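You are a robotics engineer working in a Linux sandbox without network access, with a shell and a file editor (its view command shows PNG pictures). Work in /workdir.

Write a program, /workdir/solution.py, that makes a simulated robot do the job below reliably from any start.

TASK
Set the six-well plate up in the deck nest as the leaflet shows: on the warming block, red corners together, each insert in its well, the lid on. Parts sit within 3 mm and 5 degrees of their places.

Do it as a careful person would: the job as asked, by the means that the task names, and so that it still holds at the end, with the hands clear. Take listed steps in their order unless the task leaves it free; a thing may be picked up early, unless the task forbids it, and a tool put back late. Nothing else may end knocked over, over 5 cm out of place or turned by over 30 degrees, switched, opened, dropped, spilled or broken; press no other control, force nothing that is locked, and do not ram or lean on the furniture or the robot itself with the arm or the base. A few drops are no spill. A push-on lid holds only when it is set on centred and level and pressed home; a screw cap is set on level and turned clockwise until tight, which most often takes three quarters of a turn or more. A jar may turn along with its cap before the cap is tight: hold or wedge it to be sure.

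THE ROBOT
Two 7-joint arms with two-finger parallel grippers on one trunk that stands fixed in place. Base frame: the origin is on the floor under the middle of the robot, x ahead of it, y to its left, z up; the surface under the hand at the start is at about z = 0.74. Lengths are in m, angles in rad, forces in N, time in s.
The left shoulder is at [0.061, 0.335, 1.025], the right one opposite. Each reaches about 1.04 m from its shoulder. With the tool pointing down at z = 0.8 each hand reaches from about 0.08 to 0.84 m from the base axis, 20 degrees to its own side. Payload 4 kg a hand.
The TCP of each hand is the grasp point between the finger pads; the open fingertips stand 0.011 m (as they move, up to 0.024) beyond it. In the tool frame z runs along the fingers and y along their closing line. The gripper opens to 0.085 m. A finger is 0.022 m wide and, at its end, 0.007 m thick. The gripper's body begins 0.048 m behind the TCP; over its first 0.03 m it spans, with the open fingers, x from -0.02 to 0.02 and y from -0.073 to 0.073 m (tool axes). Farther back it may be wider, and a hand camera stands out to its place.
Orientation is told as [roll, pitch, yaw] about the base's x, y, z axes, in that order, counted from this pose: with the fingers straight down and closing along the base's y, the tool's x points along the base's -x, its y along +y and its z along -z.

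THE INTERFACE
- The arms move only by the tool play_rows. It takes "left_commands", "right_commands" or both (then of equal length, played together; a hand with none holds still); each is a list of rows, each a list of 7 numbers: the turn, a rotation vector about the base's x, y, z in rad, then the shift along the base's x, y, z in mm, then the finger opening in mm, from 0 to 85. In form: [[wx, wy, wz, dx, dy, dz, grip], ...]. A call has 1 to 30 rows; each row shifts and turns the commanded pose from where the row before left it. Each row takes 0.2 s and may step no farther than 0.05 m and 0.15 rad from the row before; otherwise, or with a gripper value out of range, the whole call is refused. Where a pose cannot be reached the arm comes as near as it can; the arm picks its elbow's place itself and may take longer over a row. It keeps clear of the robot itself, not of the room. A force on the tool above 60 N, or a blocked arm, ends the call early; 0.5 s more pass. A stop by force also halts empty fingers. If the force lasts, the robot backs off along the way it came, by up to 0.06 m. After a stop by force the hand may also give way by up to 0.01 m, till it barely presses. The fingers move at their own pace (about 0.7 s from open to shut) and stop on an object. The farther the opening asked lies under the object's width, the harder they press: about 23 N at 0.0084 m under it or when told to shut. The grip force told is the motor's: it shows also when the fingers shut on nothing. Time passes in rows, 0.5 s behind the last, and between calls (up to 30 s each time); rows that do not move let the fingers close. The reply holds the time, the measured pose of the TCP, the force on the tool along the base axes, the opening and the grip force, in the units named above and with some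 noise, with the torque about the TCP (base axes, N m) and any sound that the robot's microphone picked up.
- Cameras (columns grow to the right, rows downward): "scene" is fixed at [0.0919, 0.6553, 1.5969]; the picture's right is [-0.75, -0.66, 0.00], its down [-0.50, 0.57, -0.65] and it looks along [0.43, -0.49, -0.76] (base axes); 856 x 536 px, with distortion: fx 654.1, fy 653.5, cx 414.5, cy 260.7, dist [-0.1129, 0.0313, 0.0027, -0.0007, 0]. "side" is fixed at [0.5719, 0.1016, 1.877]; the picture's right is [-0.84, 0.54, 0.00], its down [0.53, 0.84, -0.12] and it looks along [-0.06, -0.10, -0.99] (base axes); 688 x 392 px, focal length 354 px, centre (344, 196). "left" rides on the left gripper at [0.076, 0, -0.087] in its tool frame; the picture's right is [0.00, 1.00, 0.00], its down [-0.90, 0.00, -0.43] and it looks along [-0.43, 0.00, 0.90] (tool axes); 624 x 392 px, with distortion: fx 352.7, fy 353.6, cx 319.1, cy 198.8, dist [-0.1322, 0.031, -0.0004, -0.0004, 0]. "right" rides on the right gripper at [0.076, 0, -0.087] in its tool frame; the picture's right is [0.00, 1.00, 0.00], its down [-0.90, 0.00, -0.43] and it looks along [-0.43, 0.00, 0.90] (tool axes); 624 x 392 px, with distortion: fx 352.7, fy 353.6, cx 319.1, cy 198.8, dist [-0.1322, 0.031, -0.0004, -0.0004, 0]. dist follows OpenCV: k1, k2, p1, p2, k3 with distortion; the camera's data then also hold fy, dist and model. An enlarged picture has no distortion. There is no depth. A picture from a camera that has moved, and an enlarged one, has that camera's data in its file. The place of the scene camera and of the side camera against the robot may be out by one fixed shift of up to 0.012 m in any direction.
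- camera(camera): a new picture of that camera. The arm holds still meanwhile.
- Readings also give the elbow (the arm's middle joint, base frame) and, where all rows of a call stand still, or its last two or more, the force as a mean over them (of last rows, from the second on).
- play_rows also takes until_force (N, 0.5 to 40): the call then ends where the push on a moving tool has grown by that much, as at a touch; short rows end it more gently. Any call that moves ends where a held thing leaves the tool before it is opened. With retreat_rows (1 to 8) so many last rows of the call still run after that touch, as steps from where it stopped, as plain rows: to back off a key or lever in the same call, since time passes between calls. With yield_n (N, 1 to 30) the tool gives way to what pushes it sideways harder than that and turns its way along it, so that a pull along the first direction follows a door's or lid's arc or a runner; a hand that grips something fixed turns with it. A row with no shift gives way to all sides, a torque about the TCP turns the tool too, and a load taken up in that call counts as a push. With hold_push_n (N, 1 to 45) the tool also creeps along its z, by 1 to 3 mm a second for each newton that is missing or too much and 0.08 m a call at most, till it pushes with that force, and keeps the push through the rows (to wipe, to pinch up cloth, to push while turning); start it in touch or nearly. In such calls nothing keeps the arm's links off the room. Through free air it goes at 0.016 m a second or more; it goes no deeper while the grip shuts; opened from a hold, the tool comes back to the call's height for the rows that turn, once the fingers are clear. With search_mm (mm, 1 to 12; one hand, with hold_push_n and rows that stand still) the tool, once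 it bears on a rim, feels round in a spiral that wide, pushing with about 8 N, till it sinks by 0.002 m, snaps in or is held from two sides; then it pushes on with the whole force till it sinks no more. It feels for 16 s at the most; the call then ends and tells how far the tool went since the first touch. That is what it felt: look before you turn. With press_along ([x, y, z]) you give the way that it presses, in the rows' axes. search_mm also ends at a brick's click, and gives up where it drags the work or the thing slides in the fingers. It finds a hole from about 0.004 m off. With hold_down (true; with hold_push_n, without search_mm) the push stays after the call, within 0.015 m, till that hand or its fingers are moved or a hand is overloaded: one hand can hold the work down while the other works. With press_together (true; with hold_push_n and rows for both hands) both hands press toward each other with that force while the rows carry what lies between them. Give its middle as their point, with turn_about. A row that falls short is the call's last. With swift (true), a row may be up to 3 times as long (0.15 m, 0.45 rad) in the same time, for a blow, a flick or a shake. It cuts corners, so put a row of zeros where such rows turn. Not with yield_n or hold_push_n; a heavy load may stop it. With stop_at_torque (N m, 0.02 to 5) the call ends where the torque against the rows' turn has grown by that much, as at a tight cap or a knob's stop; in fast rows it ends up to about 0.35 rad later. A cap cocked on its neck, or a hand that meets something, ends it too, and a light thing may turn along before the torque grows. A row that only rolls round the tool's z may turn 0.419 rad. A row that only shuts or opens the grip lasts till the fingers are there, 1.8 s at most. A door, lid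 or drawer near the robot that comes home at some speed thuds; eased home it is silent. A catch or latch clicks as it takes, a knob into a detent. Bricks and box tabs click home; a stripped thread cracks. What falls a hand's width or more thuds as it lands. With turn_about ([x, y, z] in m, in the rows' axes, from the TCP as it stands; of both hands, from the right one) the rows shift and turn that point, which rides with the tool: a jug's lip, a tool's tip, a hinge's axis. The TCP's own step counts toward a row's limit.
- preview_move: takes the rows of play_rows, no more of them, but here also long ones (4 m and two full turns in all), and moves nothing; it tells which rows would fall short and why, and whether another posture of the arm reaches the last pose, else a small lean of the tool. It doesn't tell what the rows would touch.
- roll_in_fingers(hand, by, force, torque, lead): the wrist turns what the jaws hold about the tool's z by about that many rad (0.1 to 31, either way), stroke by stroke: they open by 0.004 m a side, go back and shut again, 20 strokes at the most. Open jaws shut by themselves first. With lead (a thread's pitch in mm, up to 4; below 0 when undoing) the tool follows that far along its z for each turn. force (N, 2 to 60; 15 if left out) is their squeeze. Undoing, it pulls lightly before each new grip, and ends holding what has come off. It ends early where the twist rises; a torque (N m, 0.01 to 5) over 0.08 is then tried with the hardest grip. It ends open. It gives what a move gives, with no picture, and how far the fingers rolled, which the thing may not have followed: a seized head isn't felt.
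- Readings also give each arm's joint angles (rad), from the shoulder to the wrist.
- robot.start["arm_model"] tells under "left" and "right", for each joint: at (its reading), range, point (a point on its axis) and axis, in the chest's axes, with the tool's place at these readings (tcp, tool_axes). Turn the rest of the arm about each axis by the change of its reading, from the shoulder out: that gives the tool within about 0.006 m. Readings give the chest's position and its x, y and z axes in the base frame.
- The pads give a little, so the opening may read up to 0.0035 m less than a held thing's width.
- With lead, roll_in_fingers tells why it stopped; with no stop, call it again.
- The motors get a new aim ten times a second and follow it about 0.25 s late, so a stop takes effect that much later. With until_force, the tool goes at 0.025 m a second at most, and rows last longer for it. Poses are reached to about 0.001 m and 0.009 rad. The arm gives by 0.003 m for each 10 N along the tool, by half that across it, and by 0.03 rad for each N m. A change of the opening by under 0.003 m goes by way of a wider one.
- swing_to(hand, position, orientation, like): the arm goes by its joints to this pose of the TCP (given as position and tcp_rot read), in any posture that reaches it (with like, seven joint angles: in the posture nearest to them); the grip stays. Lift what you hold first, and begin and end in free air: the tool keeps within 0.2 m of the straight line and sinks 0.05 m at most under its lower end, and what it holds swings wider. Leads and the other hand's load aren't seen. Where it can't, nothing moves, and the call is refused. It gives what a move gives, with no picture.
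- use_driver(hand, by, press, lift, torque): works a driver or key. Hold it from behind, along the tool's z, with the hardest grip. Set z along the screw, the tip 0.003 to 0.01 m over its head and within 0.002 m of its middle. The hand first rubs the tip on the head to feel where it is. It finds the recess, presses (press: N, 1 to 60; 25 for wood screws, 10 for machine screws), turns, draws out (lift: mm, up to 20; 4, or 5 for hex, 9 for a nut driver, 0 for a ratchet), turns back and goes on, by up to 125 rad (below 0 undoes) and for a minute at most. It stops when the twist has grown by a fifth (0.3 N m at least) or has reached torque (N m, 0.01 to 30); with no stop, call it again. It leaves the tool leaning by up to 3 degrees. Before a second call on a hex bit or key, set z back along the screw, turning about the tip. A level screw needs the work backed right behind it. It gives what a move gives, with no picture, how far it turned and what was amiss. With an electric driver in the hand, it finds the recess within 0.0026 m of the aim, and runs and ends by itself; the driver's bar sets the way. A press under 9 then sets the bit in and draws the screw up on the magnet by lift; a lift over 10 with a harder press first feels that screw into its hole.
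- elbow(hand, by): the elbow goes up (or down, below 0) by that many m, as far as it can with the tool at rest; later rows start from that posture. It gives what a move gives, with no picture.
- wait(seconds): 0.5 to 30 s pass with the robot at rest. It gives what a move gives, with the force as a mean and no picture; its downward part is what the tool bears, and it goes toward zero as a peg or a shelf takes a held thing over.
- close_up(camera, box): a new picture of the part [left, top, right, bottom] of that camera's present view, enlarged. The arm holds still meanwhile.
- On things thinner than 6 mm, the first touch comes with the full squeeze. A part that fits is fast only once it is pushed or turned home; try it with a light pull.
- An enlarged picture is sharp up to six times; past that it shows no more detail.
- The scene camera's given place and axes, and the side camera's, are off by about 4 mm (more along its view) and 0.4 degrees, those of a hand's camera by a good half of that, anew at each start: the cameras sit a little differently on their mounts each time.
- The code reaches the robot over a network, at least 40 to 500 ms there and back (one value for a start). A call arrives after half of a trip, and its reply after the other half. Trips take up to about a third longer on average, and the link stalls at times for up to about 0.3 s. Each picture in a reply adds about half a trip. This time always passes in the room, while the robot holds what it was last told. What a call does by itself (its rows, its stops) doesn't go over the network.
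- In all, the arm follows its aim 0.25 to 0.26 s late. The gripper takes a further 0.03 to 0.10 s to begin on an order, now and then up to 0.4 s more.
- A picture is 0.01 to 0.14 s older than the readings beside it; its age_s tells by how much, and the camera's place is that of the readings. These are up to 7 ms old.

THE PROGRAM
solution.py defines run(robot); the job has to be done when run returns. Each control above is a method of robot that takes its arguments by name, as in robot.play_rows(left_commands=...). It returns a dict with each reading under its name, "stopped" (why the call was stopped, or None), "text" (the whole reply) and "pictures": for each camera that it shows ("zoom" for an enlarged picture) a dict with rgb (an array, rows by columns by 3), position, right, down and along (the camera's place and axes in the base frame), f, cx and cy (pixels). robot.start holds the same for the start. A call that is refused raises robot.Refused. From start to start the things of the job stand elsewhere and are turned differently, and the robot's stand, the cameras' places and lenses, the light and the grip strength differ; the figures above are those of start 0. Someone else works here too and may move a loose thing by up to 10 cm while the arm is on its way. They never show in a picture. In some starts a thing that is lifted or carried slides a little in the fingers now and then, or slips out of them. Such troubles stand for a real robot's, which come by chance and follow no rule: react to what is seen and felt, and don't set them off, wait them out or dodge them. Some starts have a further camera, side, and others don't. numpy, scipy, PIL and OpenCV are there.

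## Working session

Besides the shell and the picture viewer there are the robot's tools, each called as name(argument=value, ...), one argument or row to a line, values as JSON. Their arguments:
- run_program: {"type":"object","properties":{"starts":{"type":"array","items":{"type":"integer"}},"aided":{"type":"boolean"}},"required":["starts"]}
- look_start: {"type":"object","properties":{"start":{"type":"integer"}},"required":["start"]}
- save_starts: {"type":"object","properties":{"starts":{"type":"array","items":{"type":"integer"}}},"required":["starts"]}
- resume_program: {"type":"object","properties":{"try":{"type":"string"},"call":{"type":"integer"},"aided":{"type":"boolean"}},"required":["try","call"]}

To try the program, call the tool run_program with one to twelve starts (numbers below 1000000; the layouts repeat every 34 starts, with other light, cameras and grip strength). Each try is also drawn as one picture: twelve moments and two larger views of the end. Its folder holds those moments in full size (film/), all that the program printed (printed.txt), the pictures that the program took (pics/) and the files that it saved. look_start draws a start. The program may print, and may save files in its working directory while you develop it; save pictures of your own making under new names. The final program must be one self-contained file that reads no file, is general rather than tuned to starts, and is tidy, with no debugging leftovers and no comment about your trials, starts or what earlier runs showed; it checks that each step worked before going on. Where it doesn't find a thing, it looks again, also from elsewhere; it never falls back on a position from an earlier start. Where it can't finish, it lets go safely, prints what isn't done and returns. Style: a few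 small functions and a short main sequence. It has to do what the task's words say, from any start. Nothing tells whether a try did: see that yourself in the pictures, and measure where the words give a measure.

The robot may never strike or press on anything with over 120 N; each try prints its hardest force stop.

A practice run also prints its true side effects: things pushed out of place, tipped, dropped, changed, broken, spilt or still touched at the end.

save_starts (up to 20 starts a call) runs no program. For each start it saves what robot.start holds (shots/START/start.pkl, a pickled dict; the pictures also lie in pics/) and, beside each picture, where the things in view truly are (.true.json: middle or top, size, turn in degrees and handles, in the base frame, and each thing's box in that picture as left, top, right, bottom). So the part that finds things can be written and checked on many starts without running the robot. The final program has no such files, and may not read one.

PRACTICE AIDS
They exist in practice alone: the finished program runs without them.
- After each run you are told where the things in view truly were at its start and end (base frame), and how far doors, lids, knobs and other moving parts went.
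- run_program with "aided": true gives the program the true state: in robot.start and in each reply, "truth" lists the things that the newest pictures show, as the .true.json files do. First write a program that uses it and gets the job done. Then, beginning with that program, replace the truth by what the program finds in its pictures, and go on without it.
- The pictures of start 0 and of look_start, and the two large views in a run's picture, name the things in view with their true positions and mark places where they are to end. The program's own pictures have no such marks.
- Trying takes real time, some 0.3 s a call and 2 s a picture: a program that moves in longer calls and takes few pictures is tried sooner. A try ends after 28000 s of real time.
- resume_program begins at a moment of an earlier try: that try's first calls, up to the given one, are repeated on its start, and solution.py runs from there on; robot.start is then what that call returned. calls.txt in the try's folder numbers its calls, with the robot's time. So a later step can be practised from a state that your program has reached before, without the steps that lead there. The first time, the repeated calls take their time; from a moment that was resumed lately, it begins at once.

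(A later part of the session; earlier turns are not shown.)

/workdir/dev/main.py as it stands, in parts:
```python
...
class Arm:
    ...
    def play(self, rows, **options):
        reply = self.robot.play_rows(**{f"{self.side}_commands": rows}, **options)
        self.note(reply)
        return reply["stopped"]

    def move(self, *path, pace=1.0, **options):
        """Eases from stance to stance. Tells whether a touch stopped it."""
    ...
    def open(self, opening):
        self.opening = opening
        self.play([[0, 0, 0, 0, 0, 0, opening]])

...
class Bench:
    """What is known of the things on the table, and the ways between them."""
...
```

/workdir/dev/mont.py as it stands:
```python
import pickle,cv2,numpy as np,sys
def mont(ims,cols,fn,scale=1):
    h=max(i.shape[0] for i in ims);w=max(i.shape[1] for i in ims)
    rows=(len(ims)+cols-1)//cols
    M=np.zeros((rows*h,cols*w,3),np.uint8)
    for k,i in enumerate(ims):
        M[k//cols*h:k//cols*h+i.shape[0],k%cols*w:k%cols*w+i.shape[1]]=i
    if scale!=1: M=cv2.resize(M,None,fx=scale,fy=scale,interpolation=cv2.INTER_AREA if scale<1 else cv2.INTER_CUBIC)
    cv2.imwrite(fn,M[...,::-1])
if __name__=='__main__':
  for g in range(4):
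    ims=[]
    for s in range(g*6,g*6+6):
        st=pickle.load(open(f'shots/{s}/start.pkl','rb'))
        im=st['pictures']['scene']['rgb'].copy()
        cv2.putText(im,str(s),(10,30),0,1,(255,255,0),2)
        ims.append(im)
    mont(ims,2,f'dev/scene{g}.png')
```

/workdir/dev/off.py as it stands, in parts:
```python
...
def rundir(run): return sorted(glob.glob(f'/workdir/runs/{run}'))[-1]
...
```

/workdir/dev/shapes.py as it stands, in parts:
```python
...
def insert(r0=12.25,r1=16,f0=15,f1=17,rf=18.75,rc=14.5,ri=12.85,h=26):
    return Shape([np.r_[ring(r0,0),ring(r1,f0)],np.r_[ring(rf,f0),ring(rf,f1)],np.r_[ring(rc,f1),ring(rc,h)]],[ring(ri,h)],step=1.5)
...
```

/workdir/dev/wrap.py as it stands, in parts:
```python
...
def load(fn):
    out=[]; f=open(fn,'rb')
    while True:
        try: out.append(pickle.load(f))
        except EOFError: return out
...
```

View /workdir/dev/a.png

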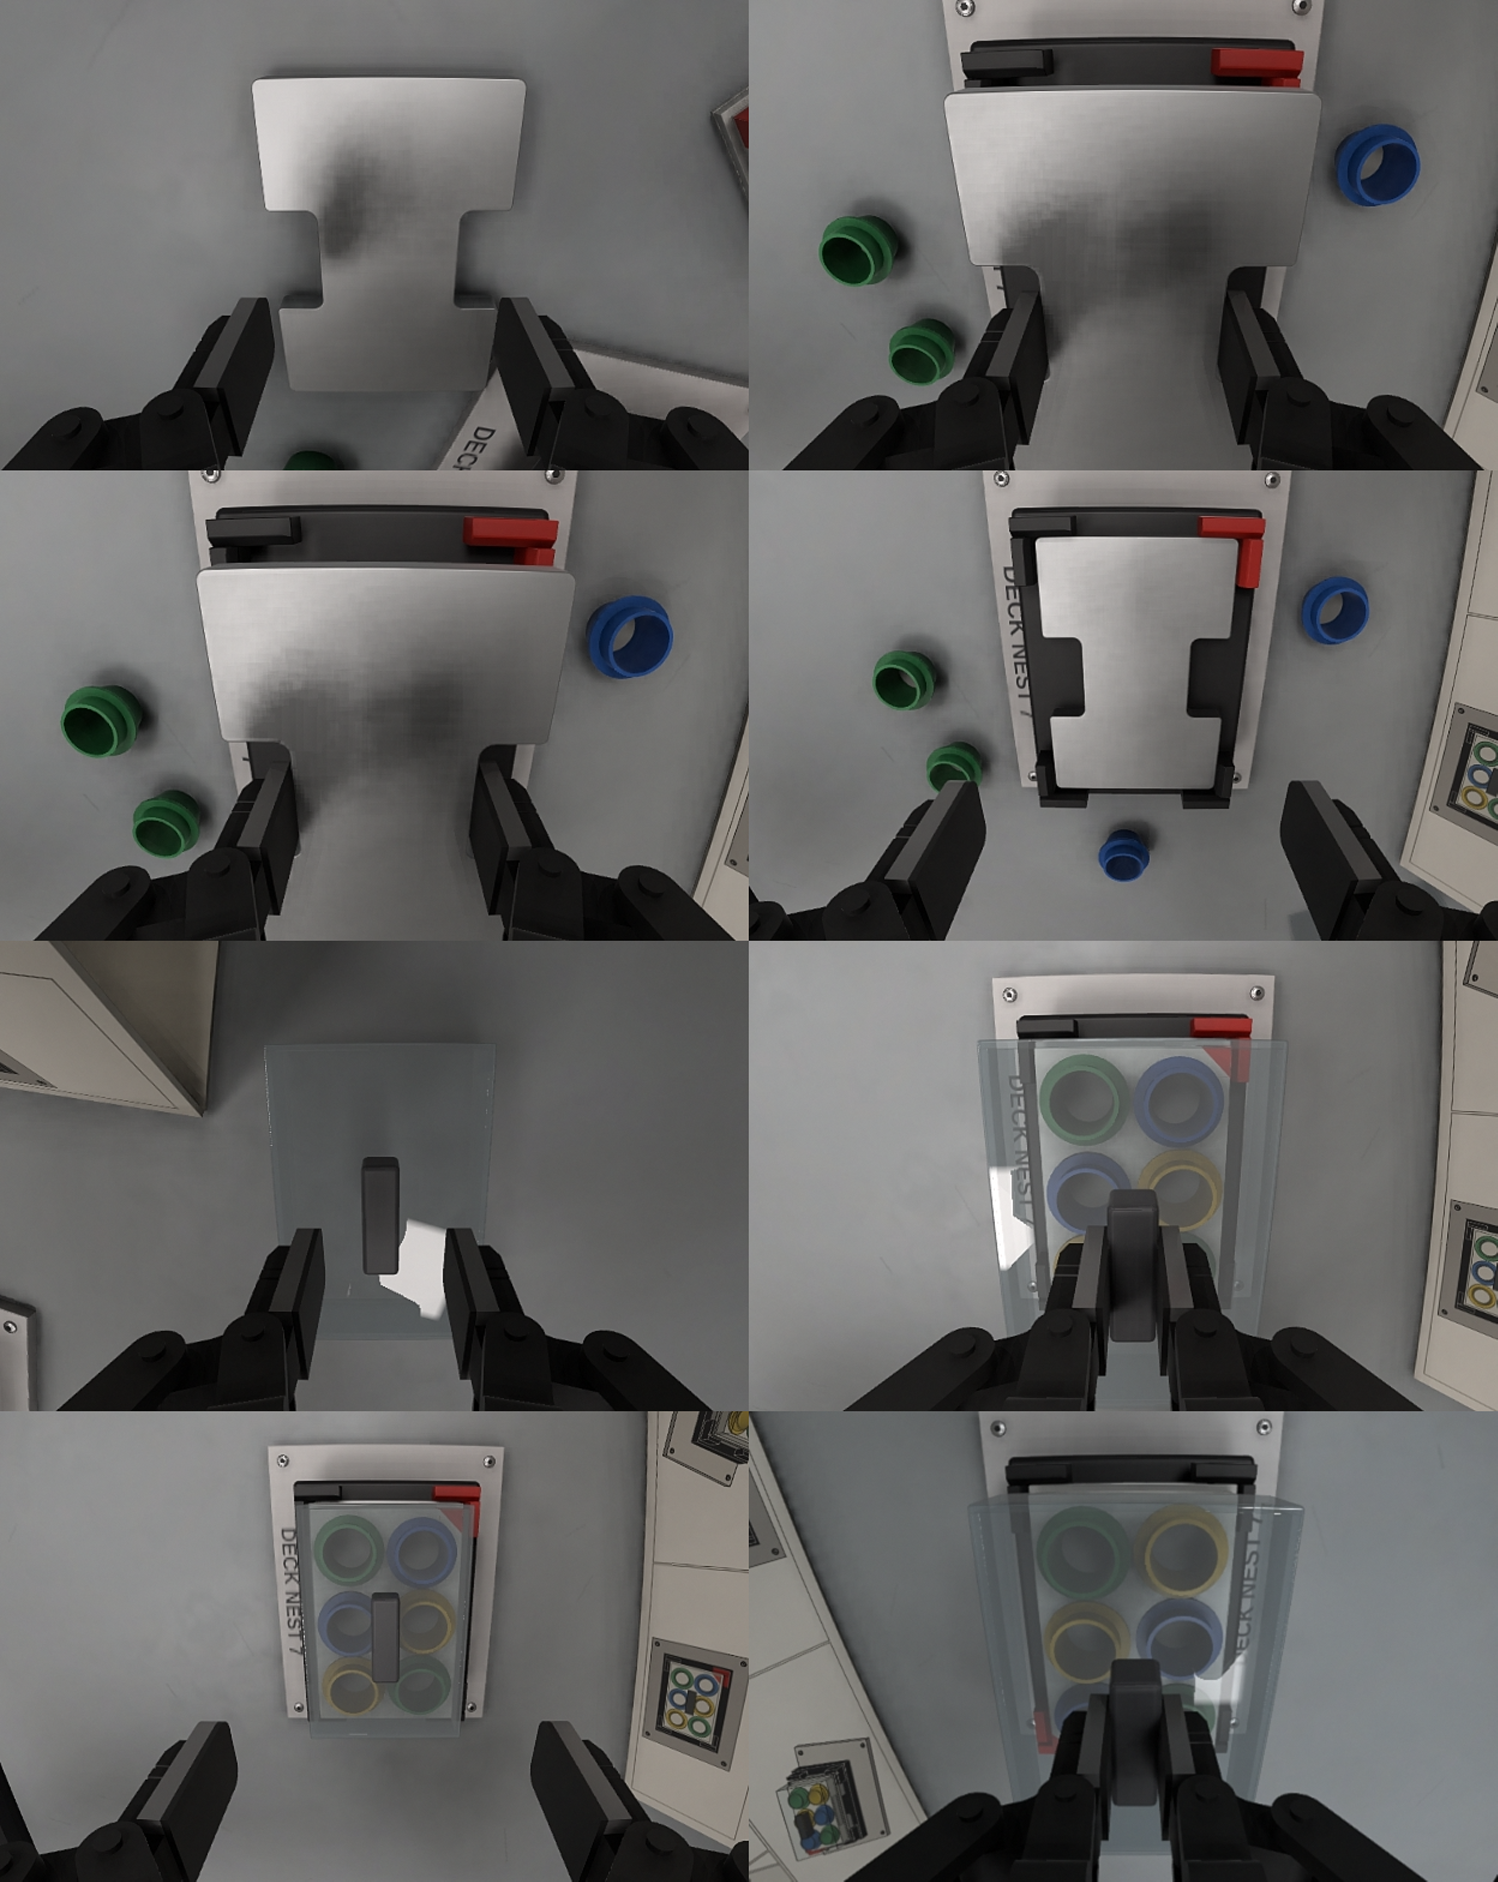

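```bash
cd /workdir/dev; cat > t6.py <<'E'
from off import *
np.set_printoptions(precision=1,suppress=True,linewidth=200)
rec=load(rundir('010_start1')+'/rec.pkl')
last=rec[0][2]
def show(a,b):
  global last
  for n,(name,kw,r) in enumerate(rec):
    if n==0: continue
    if 'left_position' not in r: continue
    if a<=n<=b:
      if name=='play_rows':
        side='left' if 'left_commands' in kw else 'right'; rows=np.array(kw[side+'_commands']); c=rows.sum(0)
        d=(np.array(r[side+'_position'])-last[side+'_position'])*1000
        R=(Rotation.from_euler('xyz',r[side+'_tcp_rot'])*Rotation.from_euler('xyz',last[side+'_tcp_rot']).inv()).as_rotvec()
        print(n,side[0],len(rows),'cmd',c[3:6],c[:3]*1000,'err',d-c[3:6],(R-c[:3])*1000,'dq',((np.array(r[side+'_joint angles'])-last[side+'_joint angles'])*1000).round().astype(int),'dt',round(r['clock']-last['clock'],1),(r['stopped'] or '')[:12])
      else: print(n,name,[(np.array(r[s+'_position'])-last[s+'_position'])*1000 for s in ('left','right')])
    last=r
show(268,300); show(879,912)
E
python t6.py; python - <<'E'
import sys; sys.path.insert(0,'/workdir/dev')
from wrap import load
rec=load('/workdir/runs/010_start1/rec.pkl'); print(rec[906][2]['text'])
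E
```

```text
269 l 22 cmd [107.2  26.3 -86.5] [   -1.3     3.9 -1610.2] err [-3.4 -3.3  0.6] [-1.8  2.5  1.0] dq [-319  238 -333 -397  181   -3 1528] dt 6.4 
270 wait [array([-0.2, -0.1,  0.6]), array([0.0, 0.0, 0.0])]
272 l 2 cmd [3.7 3.1 0.0] [2.1 0.0 5.6] err [ 0.8  0.8 -1.2] [ 6.9 -0.3  3.4] dq [ -9  12   5 -24   4  14 -11] dt 1.3 
273 l 1 cmd [-0.8 -0.8  0.0] [-6.9  0.3 -3.4] err [ 0.7  0.2 -0.1] [-2.1 -0.0 -7.6] dq [-2 -3 -7  7 -4 -7 12] dt 0.8 
274 l 1 cmd [-0.7 -0.2  0.0] [2.1 0.0 7.6] err [-0.4 -0.2  1.2] [-2.1 -0.0  3.4] dq [ 4 -5  2  7  0 -4 -7] dt 0.8 
275 l 2 cmd [ 0.4  0.2 -8.0] [ 2.1  0.1 -3.4] err [-0.4  0.4 -0.5] [-2.1 -0.1  1.4] dq [ 10  10  40  14 -40 -10  16] dt 1.0 
276 l 2 cmd [ 0.4 -0.4 -8.0] [ 2.1  0.1 -1.4] err [ 0.5  0.3 -0.3] [-0.1 -0.1  3.4] dq [ -2  12  -3   1   0 -12   2] dt 1.0 
277 l 2 cmd [-0.5 -0.3 -8.0] [ 0.1  0.1 -3.4] err [-0.3 -1.0  0.6] [ 6.9 -2.3 -5.6] dq [  7  11   0   0   5 -11   2] dt 1.0 
278 l 2 cmd [0.3 1.0 0.0] [-6.9  2.4  5.6] err [ 0.4  0.2 -0.4] [-2.1 -0.1  3.4] dq [-5 -4 -4 13 -5 -8  0] dt 0.9 
279 l 2 cmd [-0.4 -0.2 -8.0] [ 2.1  0.1 -3.4] err [ 0.9  0.3 -0.3] [-2.1 -0.1  3.4] dq [  0   9  -3   5  -2 -16   1] dt 1.0 
280 l 1 cmd [-0.9 -0.3  0.0] [ 2.1  0.1 -3.4] err [-0.6  0.2 -0.3] [-1.1 -0.1 -7.6] dq [ 2 -3 -2  8  2 -4 11] dt 0.8 
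281 l 2 cmd [ 0.6 -0.2 -7.8] [1.1 0.1 7.6] err [-0.4  1.3 -0.6] [-2.1 -0.0  1.4] dq [  2   8  -2  13  -2 -19  -4] dt 1.0 
282 l 1 cmd [ 0.4 -1.3  0.6] [ 2.1  0.1 -1.4] err [ 0.1 -0.7  0.3] [ 6.9 -2.3  1.4] dq [  1   9   5 -25   6  18 -14] dt 1.0 
283 l 1 cmd [0 0 0] [0 0 0] err [ 0.0 -0.4  0.5] [0.0 0.0 0.0] dq [ 0 -2  0 -1  0  0  0] dt 1.1 
284 l 5 cmd [ 0.0  0.0 40.0] [0.0 0.0 0.0] err [0.5 0.4 0.3] [-0.0 -0.0  2.0] dq [ -8 -40   0 -44  15  78 -14] dt 1.6 
285 l 9 cmd [-90.1  12.4  60.0] [ 0.6  0.2 26.6] err [-0.0 -2.1  0.8] [-0.6 -0.2 -1.6] dq [ 169 -290   35  475   40 -146   20] dt 2.6 
286 wait [array([ 0.3,  0.1, -0.5]), array([0.0, 0.0, 0.1])]
288 l 1 cmd [-0.0  2.9  0.0] [0.9 3.9 2.6] err [ 0.4 -0.0 -0.2] [-0.8  5.1 -1.6] dq [-9  2 -3 -5 -1 10  5] dt 1.8 
289 l 2 cmd [-0.4  0.0 -8.0] [ 0.9 -5.1  1.6] err [-0.6  1.5  0.1] [-0.9 -3.9 -1.6] dq [  7   0  -2  33   0 -38   7] dt 0.9 
290 l 1 cmd [ 0.6 -1.5  0.0] [0.9 3.9 1.6] err [ 0.5  0.2 -0.1] [-0.9 -3.9  0.4] dq [-1  4  0 -9  0  7 -4] dt 0.8 
291 l 2 cmd [-0.5 -0.2 -8.0] [ 0.9  3.9 -0.4] err [-0.3 -0.3  0.1] [-0.9  7.1  0.4] dq [-4 12 -7  0 -4 -4  0] dt 1.0 
292 l 2 cmd [ 0.3  0.3 -8.0] [ 0.9 -7.1 -0.4] err [-0.3  0.1  0.6] [-0.9 -2.9 -0.6] dq [  4   0  -2  25  -2 -35   6] dt 1.0 
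293 l 2 cmd [ 0.3 -0.1 -8.0] [0.9 2.9 0.6] err [-1.1  1.6 -0.5] [-0.9 -2.9 -1.6] dq [  0   7  -3  15  -1 -21   5] dt 1.0 
294 l 1 cmd [ 1.1 -1.6  0.0] [0.9 2.9 1.6] err [ 0.5 -0.5  0.2] [-0.9  5.1  8.6] dq [ -6  10   0 -24  -4  21 -12] dt 0.8 
295 l 2 cmd [-0.5  0.5  0.0] [ 0.9 -5.1 -8.6] err [ 0.1 -0.6 -0.5] [-0.9 -3.9 -1.6] dq [  6  -5   0  14   4 -15   8] dt 1.0 
296 l 2 cmd [-0.1  0.6 -8.0] [0.9 3.9 1.6] err [-1.0 -0.1  0.6] [-0.9 -3.9 -1.6] dq [  0   5  -5  14  -2 -21   4] dt 1.3 stopped in r
297 l 1 cmd [0 0 0] [0 0 0] err [ 0.1  0.0 -0.2] [ 2.0  9.0 -0.0] dq [ -6   5  -2 -13  -2  14  -2] dt 1.0 
298 l 5 cmd [ 0.0  0.0 12.0] [0.0 0.0 0.0] err [1.1 1.4 0.7] [-0.0 -2.0 -0.0] dq [ -1 -13   2 -13   9  26  -3] dt 1.6 
299 l 2 cmd [ 0.0  0.0 40.0] [0.0 0.0 0.0] err [ 1.4 -0.5 -1.5] [0.0 0.0 0.0] dq [ -7 -37   5 -60  23  89 -21] dt 1.0 
300 l 2 cmd [ 0.0  0.0 40.0] [0.0 0.0 0.0] err [-1.2 -0.6  2.5] [ 1.0  2.0 -0.0] dq [ -7 -35   3 -77  19 103 -25] dt 1.0 
880 l 1 cmd [ 1.6 -1.1  0.0] [-0.5 -0.1  1.7] err [ 0.2  0.1 -0.5] [ 0.5  0.1 -1.7] dq [ -4   7  -2 -12  -2   5  -2] dt 1.2 
881 l 2 cmd [-0.2 -0.1 -8.0] [-0.5 -0.1  1.7] err [ 1.2 -0.0 -0.5] [ 0.5  0.1 -1.7] dq [ -2   9  -1   8   0 -17   2] dt 1.0 
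882 l 1 cmd [-1.2  0.0  0.0] [-0.5 -0.1  1.7] err [ 0.1 -0.0  0.5] [1.5 0.1 7.3] dq [ 4 -4  1  6 -1 -2 -9] dt 0.8 
883 l 2 cmd [-0.1  0.0 -8.0] [-1.5 -0.1 -7.3] err [ 0.1  0.2 -1.0] [ 1.5  0.1 -1.7] dq [ -2   9  -5  12   1 -21  10] dt 1.0 
884 l 2 cmd [-0.1 -0.2 -8.0] [-1.5 -0.1  1.7] err [-0.5  0.1  0.0] [-0.5 -1.9 -1.7] dq [  0   5  -3  16   0 -23   0] dt 0.9 
885 l 2 cmd [ 0.5 -0.1 -8.0] [0.5 1.9 1.7] err [0.4 0.4 1.3] [ 1.5  0.1 -1.7] dq [ -2   9  -2   5  -1 -14   2] dt 1.0 
886 l 2 cmd [-0.4 -0.4 -8.0] [-1.5 -0.1  1.7] err [ 0.5 -1.1  1.0] [-0.5 -1.9 -1.7] dq [  2   9  -2   5   0 -14  -2] dt 1.0 
887 l 1 cmd [-0.5  1.1  0.0] [0.5 1.9 1.7] err [-1.0 -0.1 -0.3] [-7.5  0.0  5.3] dq [ -3  -7  -3  14  -6 -10   0] dt 0.8 
888 l 1 cmd [1.0 0.1 0.0] [ 7.5 -0.0 -5.3] err [ 0.6  0.2 -0.3] [ 4.5  0.1 -4.7] dq [  3   9   1 -16   9  14   2] dt 0.8 
889 l 1 cmd [-0.6 -0.2 -1.4] [-4.5 -0.1  4.7] err [-0.8  0.4 -0.9] [-4.5  2.1  3.3] dq [ -3  -4  -1  16  -7 -16  -2] dt 0.8 
890 l 1 cmd [ 0.8 -0.4  0.9] [ 4.5 -2.1 -3.3] err [ 1.8 -0.4  0.4] [ 5.5 -1.8  4.3] dq [  1   7   3 -21   5  16  -5] dt 0.7 
891 l 1 cmd [-1.8  0.4  0.0] [-5.5  1.9 -4.3] err [-0.8 -0.4 -0.9] [-4.5  2.1 -4.7] dq [ -1  -7  -7  19  -1 -14  12] dt 0.8 
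892 l 1 cmd [0 0 0] [0 0 0] err [0.4 0.1 0.2] [ 0.0 -2.0  0.0] dq [ 0  0  0 -1  0  0 -1] dt 1.2 
893 l 5 cmd [ 0.0  0.0 40.0] [0.0 0.0 0.0] err [ 0.4  0.3 -0.4] [-0.0  2.0 -0.0] dq [ -7 -37  -2 -60  14  94 -11] dt 1.6 
894 l 1 cmd [0.4 0.6 0.1] [ 0.1 -1.6 -7.3] err [-0.2  0.5  0.7] [-0.1 -0.4 -1.7] dq [-2 -3 -1  4  1 -2 11] dt 0.8 
895 wait [array([-0.1,  0.1, -0.3]), array([0.0, 0.0, 0.0])]
897 l 1 cmd [ 0.7 -1.2  0.0] [2.4 2.3 6.7] err [-0.8  1.2 -0.2] [-2.4 -0.3  2.3] dq [ 2  2  1  0 -1  0 -9] dt 2.0 
898 l 1 cmd [ 0.8 -1.2  0.0] [ 2.4  0.3 -2.3] err [-0.4 -0.3 -0.2] [ 6.6 -2.3  2.3] dq [  5   5   4 -12   5   9  -7] dt 0.8 
899 l 2 cmd [ 0.4  0.3 -8.0] [-6.6  2.3 -2.3] err [ 1.1 -0.6  0.4] [-2.4  6.7  2.3] dq [-12  12  -9  -1  -9  -7   7] dt 1.0 
900 l 1 cmd [-1.1  0.6  0.0] [ 2.4 -6.7 -2.3] err [-1.2  0.4 -0.1] [-2.4 -2.3 -6.6] dq [  7 -12   0  26   5 -23   7] dt 0.8 
901 l 1 cmd [ 1.2 -0.4  0.0] [2.4 2.3 6.7] err [ 0.3 -0.8  0.2] [ 6.6 -2.3  2.3] dq [ 14  10  28 -18 -14  18  -4] dt 0.8 
902 l 1 cmd [-0.3  0.8  0.0] [-6.6  2.3 -2.3] err [ 0.2 -1.2 -0.2] [-1.4 -2.3  2.3] dq [-6 -3 -3  7 -5 -9  6] dt 0.8 
903 l 1 cmd [-0.2  1.2  0.0] [ 1.4  2.3 -2.3] err [-0.1  0.8  0.5] [-1.4 -2.3  2.3] dq [-1 -4  0  5  0 -2  1] dt 0.8 
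904 l 2 cmd [ 0.1 -0.8 -8.0] [ 1.4  2.3 -2.3] err [ 0.1  0.4 -0.5] [-2.3  6.7 -6.7] dq [-6 14 -7  0 -2 -7 11] dt 0.9 
905 l 2 cmd [-0.1 -0.4 -8.0] [ 2.3 -6.7  6.7] err [-0.3 -0.7 -1.1] [-1.4 -2.3  2.4] dq [  7   4   0  23   2 -33 -11] dt 1.0 
906 l 2 cmd [ 0.3  0.7 -8.0] [ 1.4  2.3 -2.3] err [ 0.0 -0.6  7.1] [-0.4 -0.3  2.3] dq [ 0  3  0 -3  2  0 -1] dt 1.1 stopped in r
907 l 1 cmd [0.0 0.0 3.0] [0.0 0.0 0.0] err [-0.2 -0.3  0.2] [-1.0 -2.0  0.0] dq [-1 -5 -2  0  0  4  0] dt 0.8 
908 l 1 cmd [0.2 0.9 0.0] [ 1.4  2.3 -2.3] err [0.3 0.2 0.0] [6.6 5.7 2.4] dq [  0   9   2 -18   3  22  -2] dt 0.8 
909 l 2 cmd [-0.3 -0.2 -8.0] [-6.6 -5.7 -2.4] err [-0.9  0.4 -0.1] [-1.4 -2.2 -6.7] dq [ -2  -4  -7  33  -1 -43  12] dt 0.9 
910 l 1 cmd [ 0.9 -0.4  0.0] [1.4 2.3 6.7] err [0.0 0.3 1.2] [-1.4 -2.3  2.3] dq [ 0  0  1 -5 -2  5 -7] dt 0.8 
911 l 2 cmd [-0.0 -0.3 -8.0] [ 1.4  2.3 -2.3] err [-0.6 -0.5 -0.7] [-1.4 -2.3  2.3] dq [  0   9  -1  12   0 -19  -2] dt 1.0 
912 l 2 cmd [ 0.6  0.5 -4.7] [ 1.4  2.3 -2.3] err [ 1.4 -0.4  3.1] [-1.4  3.7  2.3] dq [ -5   9  -4 -14  -2   9   2] dt 1.3 stopped in r
clock: 1251.5
left_position: [0.5598, -0.0321, 0.8722]
left_tcp_rot: [0.002, 0.002, 1.571]
left_wrist_force: [0.0, 0.2, 0.0]
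left_wrist_torque: [0.1, 0.02, -0.02]
left_finger_gap: 0.0142
left_grasp_force: 25.6
left_joint angles: [0.738, 0.881, 0.257, 1.065, -0.211, 1.218, 1.072]
left_elbow: [0.3032, 0.1128, 1.29]
right_position: [0.3195, -0.4609, 1.0612]
right_tcp_rot: [0.0, 0.003, -1.405]
right_wrist_force: [0.1, -0.1, 0.3]
right_wrist_torque: [-0.03, 0.03, -0.03]
right_finger_gap: 0.0847
right_grasp_force: 0.0
right_joint angles: [-1.822, 0.394, -1.775, 1.819, 0.387, 1.419, 1.707]
right_elbow: [0.0071, -0.4793, 1.4171]
left joints allow a turn about the tool's z of: [2.443, -4.538]
chest position: [0.0, -0.0001, 1.0248]
chest axes: [[1.0, 0.0, 0.0], [0.0, 1.0, 0.0], [0.0, 0.0, 1.0]]
stopped in row 2 (left hand): the force on the tool changed by as much as was asked; the commanded pose now lies on the row's line, as far along as the tool got
```

```bash
cd /workdir/dev; cat > t6.py <<'E'
from off import *
np.set_printoptions(precision=1,suppress=True,linewidth=200)
rec=load(rundir('010_start1')+'/rec.pkl')
last=rec[0][2]; P=[]
for n,(name,kw,r) in enumerate(rec):
    if n==0 or 'left_position' not in r: continue
    if name=='play_rows':
        side='left' if 'left_commands' in kw else 'right'; rows=np.array(kw[side+'_commands']); c=rows.sum(0)
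        if 879<=n<=912 or 272<=n<=283: print(n,'aim',np.array(last[side+'_position'])*1000+c[3:6],'got',np.array(r[side+'_position'])*1000,'aimrot',(Rotation.from_rotvec(c[:3])*Rotation.from_euler('xyz',last[side+'_tcp_rot'])).as_euler('xyz')*1000,(np.array(r[side+'_tcp_rot'])*1000).astype(int))
        if not r['stopped'] and len(rows)<3: P.append(np.r_[r[side+'_position'],r[side+'_tcp_rot']])
    last=r
P=np.array(P)
for k in range(6):
    qs=np.arange(.0003,.012,.00001); s=[abs(np.exp(2j*np.pi*P[:,k]/q).mean()) for q in qs]; i=np.argsort(s)[::-1][:4]; print(k,qs[i]*1000,np.array(s)[i]*100)
E
python t6.py
```

```text
272 aim [669.1  -4.3 821.7] got [669.9  -3.5 820.5] aimrot [  -0.1   -0.1 3110.6] [  -7    0 3114]
273 aim [669.1  -4.3 820.5] got [669.8  -4.1 820.4] aimrot [  -0.1   -0.1 3110.6] [   2    0 3103]
274 aim [669.1  -4.3 820.4] got [668.7  -4.5 821.6] aimrot [  -0.1   -0.1 3110.6] [   2    0 3114]
275 aim [669.1  -4.3 813.6] got [668.7  -3.9 813.1] aimrot [  -0.1   -0.1 3110.6] [   2    0 3112]
276 aim [669.1  -4.3 805.1] got [669.6  -4.0 804.8] aimrot [  -0.1   -0.1 3110.6] [   0    0 3114]
277 aim [669.1  -4.3 796.8] got [668.8  -5.3 797.4] aimrot [  -0.1   -0.1 3110.6] [  -7    2 3105]
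278 aim [669.1  -4.3 797.4] got [669.5  -4.1 797.0] aimrot [  -0.1   -0.1 3110.6] [   2    0 3114]
279 aim [669.1  -4.3 789.0] got [670.0  -4.0 788.7] aimrot [  -0.1   -0.1 3110.6] [   2    0 3114]
280 aim [669.1  -4.3 788.7] got [668.5  -4.1 788.4] aimrot [  -0.1   -0.1 3110.6] [   1    0 3103]
281 aim [669.1  -4.3 780.6] got [668.7  -3.0 780.0] aimrot [  -0.1   -0.1 3110.6] [   2    0 3112]
282 aim [669.1  -4.3 780.6] got [669.2  -5.0 780.9] aimrot [  -0.1   -0.1 3110.6] [  -7    2 3112]
283 aim [669.2  -5.0 780.9] got [669.2  -5.4 781.4] aimrot [  -7.0    2.0 3112.0] [  -7    2 3112]
880 aim [559.0 -31.5 899.7] got [559.2 -31.4 899.2] aimrot [  -0.1   -0.5 1575.7] [   0   -1 1574]
881 aim [559.0 -31.5 891.2] got [560.2 -31.5 890.7] aimrot [  -0.1   -0.5 1575.7] [   0   -1 1574]
882 aim [559.0 -31.5 890.7] got [559.1 -31.5 891.2] aimrot [  -0.1   -0.5 1575.7] [   0   -2 1583]
883 aim [559.0 -31.5 883.2] got [559.1 -31.3 882.2] aimrot [  -0.1   -0.5 1575.7] [   0   -2 1574]
884 aim [559.0 -31.5 874.2] got [558.5 -31.4 874.2] aimrot [  -0.1   -0.5 1575.7] [  -2    0 1574]
885 aim [559.0 -31.5 866.2] got [559.4 -31.1 867.5] aimrot [  -0.1   -0.5 1575.7] [   0   -2 1574]
886 aim [559.0 -31.5 859.5] got [559.5 -32.6 860.5] aimrot [  -0.1   -0.5 1575.7] [  -2    0 1574]
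887 aim [559.0 -31.5 860.5] got [558.0 -31.6 860.2] aimrot [  -0.1   -0.5 1575.7] [   0    7 1581]
888 aim [559.0 -31.5 860.2] got [559.6 -31.3 859.9] aimrot [  -0.1   -0.5 1575.7] [   0   -5 1571]
889 aim [559.0 -31.5 858.5] got [558.2 -31.1 857.6] aimrot [  -0.1   -0.5 1575.7] [   2    4 1579]
890 aim [559.0 -31.5 858.5] got [560.8 -31.9 858.9] aimrot [  -0.1   -0.5 1575.7] [  -2   -6 1580]
891 aim [559.0 -31.5 858.9] got [558.2 -31.9 858.0] aimrot [  -0.1   -0.5 1575.7] [   2    4 1571]
892 aim [558.2 -31.9 858.0] got [558.6 -31.8 858.2] aimrot [   2.0    4.0 1571.0] [   0    4 1571]
893 aim [558.6 -31.8 898.2] got [559.0 -31.5 897.8] aimrot [   0.0    4.0 1571.0] [   2    4 1571]
894 aim [559.4 -30.9 897.9] got [559.2 -30.4 898.6] aimrot [   0.4    3.9 1563.7] [   0    4 1562]
897 aim [559.8 -31.5 898.3] got [559.0 -30.3 898.1] aimrot [   2.3    1.6 1568.7] [   2    4 1571]
898 aim [559.8 -31.5 898.1] got [559.4 -31.8 897.9] aimrot [   2.3    1.6 1568.7] [   0   -5 1571]
899 aim [559.8 -31.5 889.9] got [560.9 -32.1 890.3] aimrot [   2.3    1.6 1568.7] [   9    4 1571]
900 aim [559.8 -31.5 890.3] got [558.6 -31.1 890.2] aimrot [   2.3    1.6 1568.7] [   0    4 1562]
901 aim [559.8 -31.5 890.2] got [560.1 -32.3 890.4] aimrot [   2.3    1.6 1568.7] [   0   -5 1571]
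902 aim [559.8 -31.5 890.4] got [560.0 -32.7 890.2] aimrot [   2.3    1.6 1568.7] [   0    3 1571]
903 aim [559.8 -31.5 890.2] got [559.7 -30.7 890.7] aimrot [   2.3    1.6 1568.7] [   0    3 1571]
904 aim [559.8 -31.5 882.7] got [559.9 -31.1 882.2] aimrot [   2.3    1.6 1568.7] [   9    4 1562]
905 aim [559.8 -31.5 874.2] got [559.5 -32.2 873.1] aimrot [   2.3    1.6 1568.7] [   0    3 1571]
906 aim [559.8 -31.5 865.1] got [559.8 -32.1 872.2] aimrot [   2.3    1.6 1568.7] [   2    2 1571]
907 aim [559.8 -32.1 875.2] got [559.6 -32.4 875.4] aimrot [   2.0    2.0 1571.0] [   0    3 1571]
908 aim [559.8 -31.5 875.4] got [560.1 -31.3 875.4] aimrot [   2.3    1.6 1568.7] [   8   -5 1571]
909 aim [559.8 -31.5 867.4] got [558.9 -31.1 867.3] aimrot [   2.3    1.6 1568.7] [   0    3 1562]
910 aim [559.8 -31.5 867.3] got [559.8 -31.2 868.5] aimrot [   2.3    1.6 1568.7] [   0    3 1571]
911 aim [559.8 -31.5 860.5] got [559.2 -32.0 859.8] aimrot [   2.3    1.6 1568.7] [   0    3 1571]
912 aim [559.8 -31.5 855.1] got [561.2 -31.9 858.2] aimrot [   2.3    1.6 1568.7] [   6    3 1571]
0 [ 9.7  9.7 10.0  9.7] [68.7 68.7 68.2 68.1]
1 [10.3 10.3 10.0 10.0] [64.2 64.0 63.9 63.9]
2 [10.1 10.1 10.1 10.1] [16.8 16.8 16.8 16.8]
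3 [1.0 0.5 1.0 1.0] [100.0 100.0  93.8  93.6]
4 [1.0 0.5 1.0 1.0] [100.0 100.0  76.7  76.4]
5 [0.5 1.0 1.0 1.0] [100.0 100.0  42.9  42.3]
```

```bash
cd /workdir/dev; cat > t6.py <<'E'
from off import *
np.set_printoptions(precision=1,suppress=True,linewidth=200,floatmode='fixed')
rec=load(rundir('010_start1')+'/rec.pkl')
def seq(a,b,side):
  last=rec[a-1][2]
  while 'left_position' not in last: a-=1; last=rec[a-1][2]
  p=np.array(last[side+'_position'])*1000; R=Rotation.from_euler('xyz',last[side+'_tcp_rot'])
  for n in range(a,b):
    name,kw,r=rec[n]
    if name=='play_rows' and side+'_commands' in kw:
        rows=np.array(kw[side+'_commands'])
        for w in rows: p=p+w[3:6]; R=Rotation.from_rotvec(w[:3])*R
        print(n,'C',p,'got-C',np.array(r[side+'_position'])*1000-p,'Crot',R.as_euler('xyz')*1000,(np.array(r[side+'_tcp_rot'])*1000).round().astype(int),(r['stopped'] or '')[:5])
seq(880,907,'left'); seq(272,297,'left')
E
python t6.py
```

```text
880 C [559.0 -31.5 899.7] got-C [ 0.2  0.1 -0.5] Crot [  -0.1   -0.5 1575.7] [   0   -1 1574] 
881 C [558.7 -31.5 891.7] got-C [ 1.5  0.0 -1.0] Crot [  -0.2    0.0 1577.4] [   0   -1 1574] 
882 C [557.5 -31.5 891.7] got-C [ 1.6 -0.0 -0.5] Crot [  -0.3    0.5 1579.1] [   0   -2 1583] 
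883 C [557.4 -31.4 883.7] got-C [ 1.7  0.1 -1.5] Crot [  -0.4    2.0 1571.8] [   0   -2 1574] 
884 C [557.2 -31.6 875.7] got-C [ 1.3  0.2 -1.5] Crot [  -0.5    3.5 1573.4] [  -2    0 1574] 
885 C [557.7 -31.6 867.7] got-C [ 1.7  0.5 -0.2] Crot [   1.4    3.0 1575.1] [   0   -2 1574] 
886 C [557.3 -32.0 859.7] got-C [ 2.2 -0.6  0.8] Crot [   1.3    4.5 1576.8] [  -2    0 1574] 
887 C [556.8 -30.9 859.7] got-C [ 1.2 -0.7  0.5] Crot [   3.2    4.0 1578.5] [   0    7 1581] 
888 C [557.7 -30.7 859.7] got-C [ 1.9 -0.6  0.2] Crot [   3.1   -3.5 1573.2] [   0   -5 1571] 
889 C [557.1 -30.9 858.3] got-C [ 1.1 -0.2 -0.7] Crot [   3.0    1.0 1577.9] [   2    4 1579] 
890 C [557.9 -31.2 859.1] got-C [ 2.9 -0.7 -0.2] Crot [   1.0   -3.5 1574.6] [  -2   -6 1580] 
891 C [556.0 -30.8 859.1] got-C [ 2.2 -1.1 -1.1] Crot [   2.8    2.0 1570.3] [   2    4 1571] 
892 C [556.0 -30.8 859.1] got-C [ 2.6 -1.0 -0.9] Crot [   2.8    2.0 1570.3] [   0    4 1571] 
893 C [556.0 -30.8 899.1] got-C [ 3.0 -0.7 -1.3] Crot [   2.8    2.0 1570.3] [   2    4 1571] 
894 C [556.4 -30.2 899.2] got-C [ 2.8 -0.2 -0.6] Crot [   1.2    1.9 1563.0] [   0    4 1562] 
897 C [557.1 -31.4 899.2] got-C [ 1.9  1.1 -1.1] Crot [   3.5   -0.5 1569.6] [   2    4 1571] 
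898 C [557.9 -32.6 899.2] got-C [ 1.5  0.8 -1.3] Crot [   3.8   -2.9 1567.3] [   0   -5 1571] 
899 C [558.3 -32.3 891.2] got-C [ 2.6  0.2 -0.9] Crot [   6.0    3.7 1564.9] [   9    4 1571] 
900 C [557.2 -31.7 891.2] got-C [ 1.4  0.6 -1.0] Crot [  -0.7    1.3 1562.6] [   0    4 1562] 
901 C [558.4 -32.1 891.2] got-C [ 1.7 -0.2 -0.8] Crot [   1.6   -1.1 1569.3] [   0   -5 1571] 
902 C [558.1 -31.2 891.2] got-C [ 1.9 -1.5 -1.0] Crot [   3.9    5.6 1566.9] [   0    3 1571] 
903 C [557.9 -30.0 891.2] got-C [ 1.8 -0.7 -0.5] Crot [   6.2    4.2 1564.6] [   0    3 1571] 
904 C [558.0 -30.8 883.2] got-C [ 1.9 -0.3 -1.0] Crot [   8.5    2.8 1562.2] [   9    4 1562] 
905 C [557.9 -31.2 875.2] got-C [ 1.6 -1.0 -2.1] Crot [   1.7    0.4 1568.9] [   0    3 1571] 
906 C [558.2 -30.5 867.2] got-C [ 1.6 -1.6  5.0] Crot [   4.0   -1.0 1566.6] [   2    2 1571] stopp
272 C [669.1  -4.3 821.7] got-C [ 0.8  0.8 -1.2] Crot [  -0.1   -0.1 3110.6] [  -7    0 3114] 
273 C [668.2  -5.2 821.7] got-C [ 1.6  1.1 -1.3] Crot [   6.9   -0.2 3107.2] [   2    0 3103] 
274 C [667.5  -5.4 821.7] got-C [ 1.2  0.9 -0.1] Crot [   4.8   -0.3 3114.7] [   2    0 3114] 
275 C [667.8  -5.2 813.7] got-C [ 0.9  1.3 -0.6] Crot [   2.8   -0.4 3111.3] [   2    0 3112] 
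276 C [668.2  -5.7 805.7] got-C [ 1.4  1.7 -0.9] Crot [   0.7   -0.6 3109.9] [   0    0 3114] 
277 C [667.6  -6.0 797.7] got-C [ 1.2  0.7 -0.3] Crot [   0.7   -0.7 3106.5] [  -7    2 3105] 
278 C [667.9  -5.0 797.7] got-C [ 1.6  0.9 -0.7] Crot [   7.6   -2.8 3112.1] [   2    0 3114] 
279 C [667.4  -5.2 789.7] got-C [ 2.6  1.2 -1.0] Crot [   5.6   -2.9 3108.6] [   2    0 3114] 
280 C [666.5  -5.6 789.7] got-C [ 2.0  1.5 -1.3] Crot [   3.5   -3.1 3105.2] [   1    0 3103] 
281 C [667.0  -5.8 781.9] got-C [ 1.7  2.8 -1.9] Crot [   2.5   -3.2 3112.8] [   2    0 3112] 
282 C [667.4  -7.1 782.4] got-C [ 1.8  2.1 -1.5] Crot [   0.4   -3.3 3111.4] [  -7    2 3112] 
283 C [667.4  -7.1 782.4] got-C [ 1.8  1.7 -1.0] Crot [   0.4   -3.3 3111.4] [  -7    2 3112] 
284 C [667.4  -7.1 822.4] got-C [ 2.3  2.1 -0.7] Crot [   0.4   -3.3 3111.4] [  -7    2 3114] 
285 C [577.3   5.3 882.5] got-C [2.3 0.0 0.0] Crot [  -0.1   -3.5 3138.0] [  -7    2 3139] 
288 C [577.2   8.2 882.5] got-C [ 3.1  0.1 -0.7] Crot [  -1.0   -7.4 3140.6] [  -7   -7 3140] 
289 C [576.8   8.3 874.5] got-C [ 2.5  1.5 -0.6] Crot [   -1.8    -2.2 -3141.0] [  -7    2 3140] 
290 C [577.3   6.8 874.5] got-C [ 3.1  1.7 -0.7] Crot [   -2.7    -6.1 -3139.5] [  -7    2 3142] 
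291 C [576.8   6.7 866.5] got-C [ 2.8  1.3 -0.6] Crot [   -3.6    -9.9 -3139.9] [  -7   -9 3142] 
292 C [577.1   7.0 858.5] got-C [2.5 1.4 0.0] Crot [   -4.4    -2.8 -3140.3] [  -7    1 3141] 
293 C [577.3   7.0 850.5] got-C [ 1.5  2.9 -0.5] Crot [   -5.3    -5.6 -3139.7] [  -7    1 3140] 
294 C [578.4   5.4 850.5] got-C [ 2.0  2.4 -0.3] Crot [   -6.2    -8.5 -3138.1] [   -7    -7 -3133] 
295 C [577.8   6.0 850.5] got-C [ 2.2  1.7 -0.8] Crot [  -7.0   -3.4 3136.4] [  -7    2 3140] 
296 C [577.7   6.6 842.5] got-C [ 1.2  1.6 -0.2] Crot [  -7.9   -7.2 3138.0] [  -7    2 3140] stopp
```

```bash
cd /workdir; cp solution.py dev/solution_wrap.py; cat > solution.py <<'E'
import sys; sys.path.insert(0,'/workdir/dev')
from wrap import *
import main as m
def run(robot):
    L=open('log.txt','w'); b=m.Bench(robot); a=b.arms[0]
    a.move(np.array([.56,0.05,.98,0,0,1.571]))
    def step(d,n=1,**k):
        a.play([list(np.array(d,float)/n)+[85]]*n,**k); return np.r_[a.stance[:3]*1000,a.stance[3:]*1000]
    def series(name,d,k,n=1,**kw):
        P=np.array([step(d,n,**kw) for _ in range(k)]); print(name,file=L)
        for r in P.T: print('  ',r-(np.round(r[0]) if 1 else 0),round(r[0]),file=L)
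    series('down2',[0,0,0,0,0,-2],16,2,until_force=3)
    series('up4',[0,0,0,0,0,4],8,2,until_force=3)
    series('down4',[0,0,0,0,0,-4],8,2,until_force=3)
    series('x.25',[0,0,0,.25,0,0],14,until_force=3)
    series('x-.25',[0,0,0,-.25,0,0],14,until_force=3)
    series('y.25',[0,0,0,0,.25,0],14)
    series('y-.25',[0,0,0,0,-.25,0],14)
    series('z-.25',[0,0,0,0,0,-.25],14)
    series('roll',[.002,0,0,0,0,0],10)
    series('-roll',[-.002,0,0,0,0,0],10)
    series('still',[0,0,0,0,0,0],8)
E
```

```text
(no output)
```

run_program(
  starts=[3],
  aided=true,
)

```text
start 3: the program ran to its end; ended at 112 s after 131 calls; force stops 0; side effects: none; picture: runs/011_start3/film.png
truly, at the start (base frame, m): warming block middle [0.493, 0.253, 0.745], turned -156.0 degrees; six-well plate middle [0.687, 0.096, 0.75], turned 90.0 degrees; blue well insert middle [0.771, -0.266, 0.753], turned -73.0 degrees; yellow well insert middle [0.502, -0.355, 0.753], turned -134.0 degrees; green well insert middle [0.491, -0.238, 0.753], turned 61.0 degrees; green well insert middle [0.421, 0.013, 0.753], turned -165.0 degrees; blue well insert middle [0.58, -0.151, 0.753], turned -167.0 degrees; yellow well insert middle [0.341, -0.067, 0.753], turned -147.0 degrees; deep lid middle [0.676, -0.115, 0.764], turned -81.0 degrees; leaflet middle [0.859, 0.052, 0.873], turned -91.0 degrees
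truly, at the end (base frame, m): warming block middle [0.493, 0.253, 0.745], turned -156.0 degrees; six-well plate middle [0.687, 0.096, 0.75], turned 90.0 degrees; blue well insert middle [0.771, -0.266, 0.753], turned -73.0 degrees; yellow well insert middle [0.502, -0.355, 0.753], turned -134.0 degrees; green well insert middle [0.491, -0.238, 0.753], turned 61.0 degrees; green well insert middle [0.421, 0.013, 0.753], turned -165.0 degrees; blue well insert middle [0.58, -0.151, 0.753], turned -167.0 degrees; yellow well insert middle [0.341, -0.067, 0.753], turned -147.0 degrees; deep lid middle [0.676, -0.115, 0.764], turned -81.0 degrees; leaflet middle [0.859, 0.052, 0.873], turned -91.0 degrees
```

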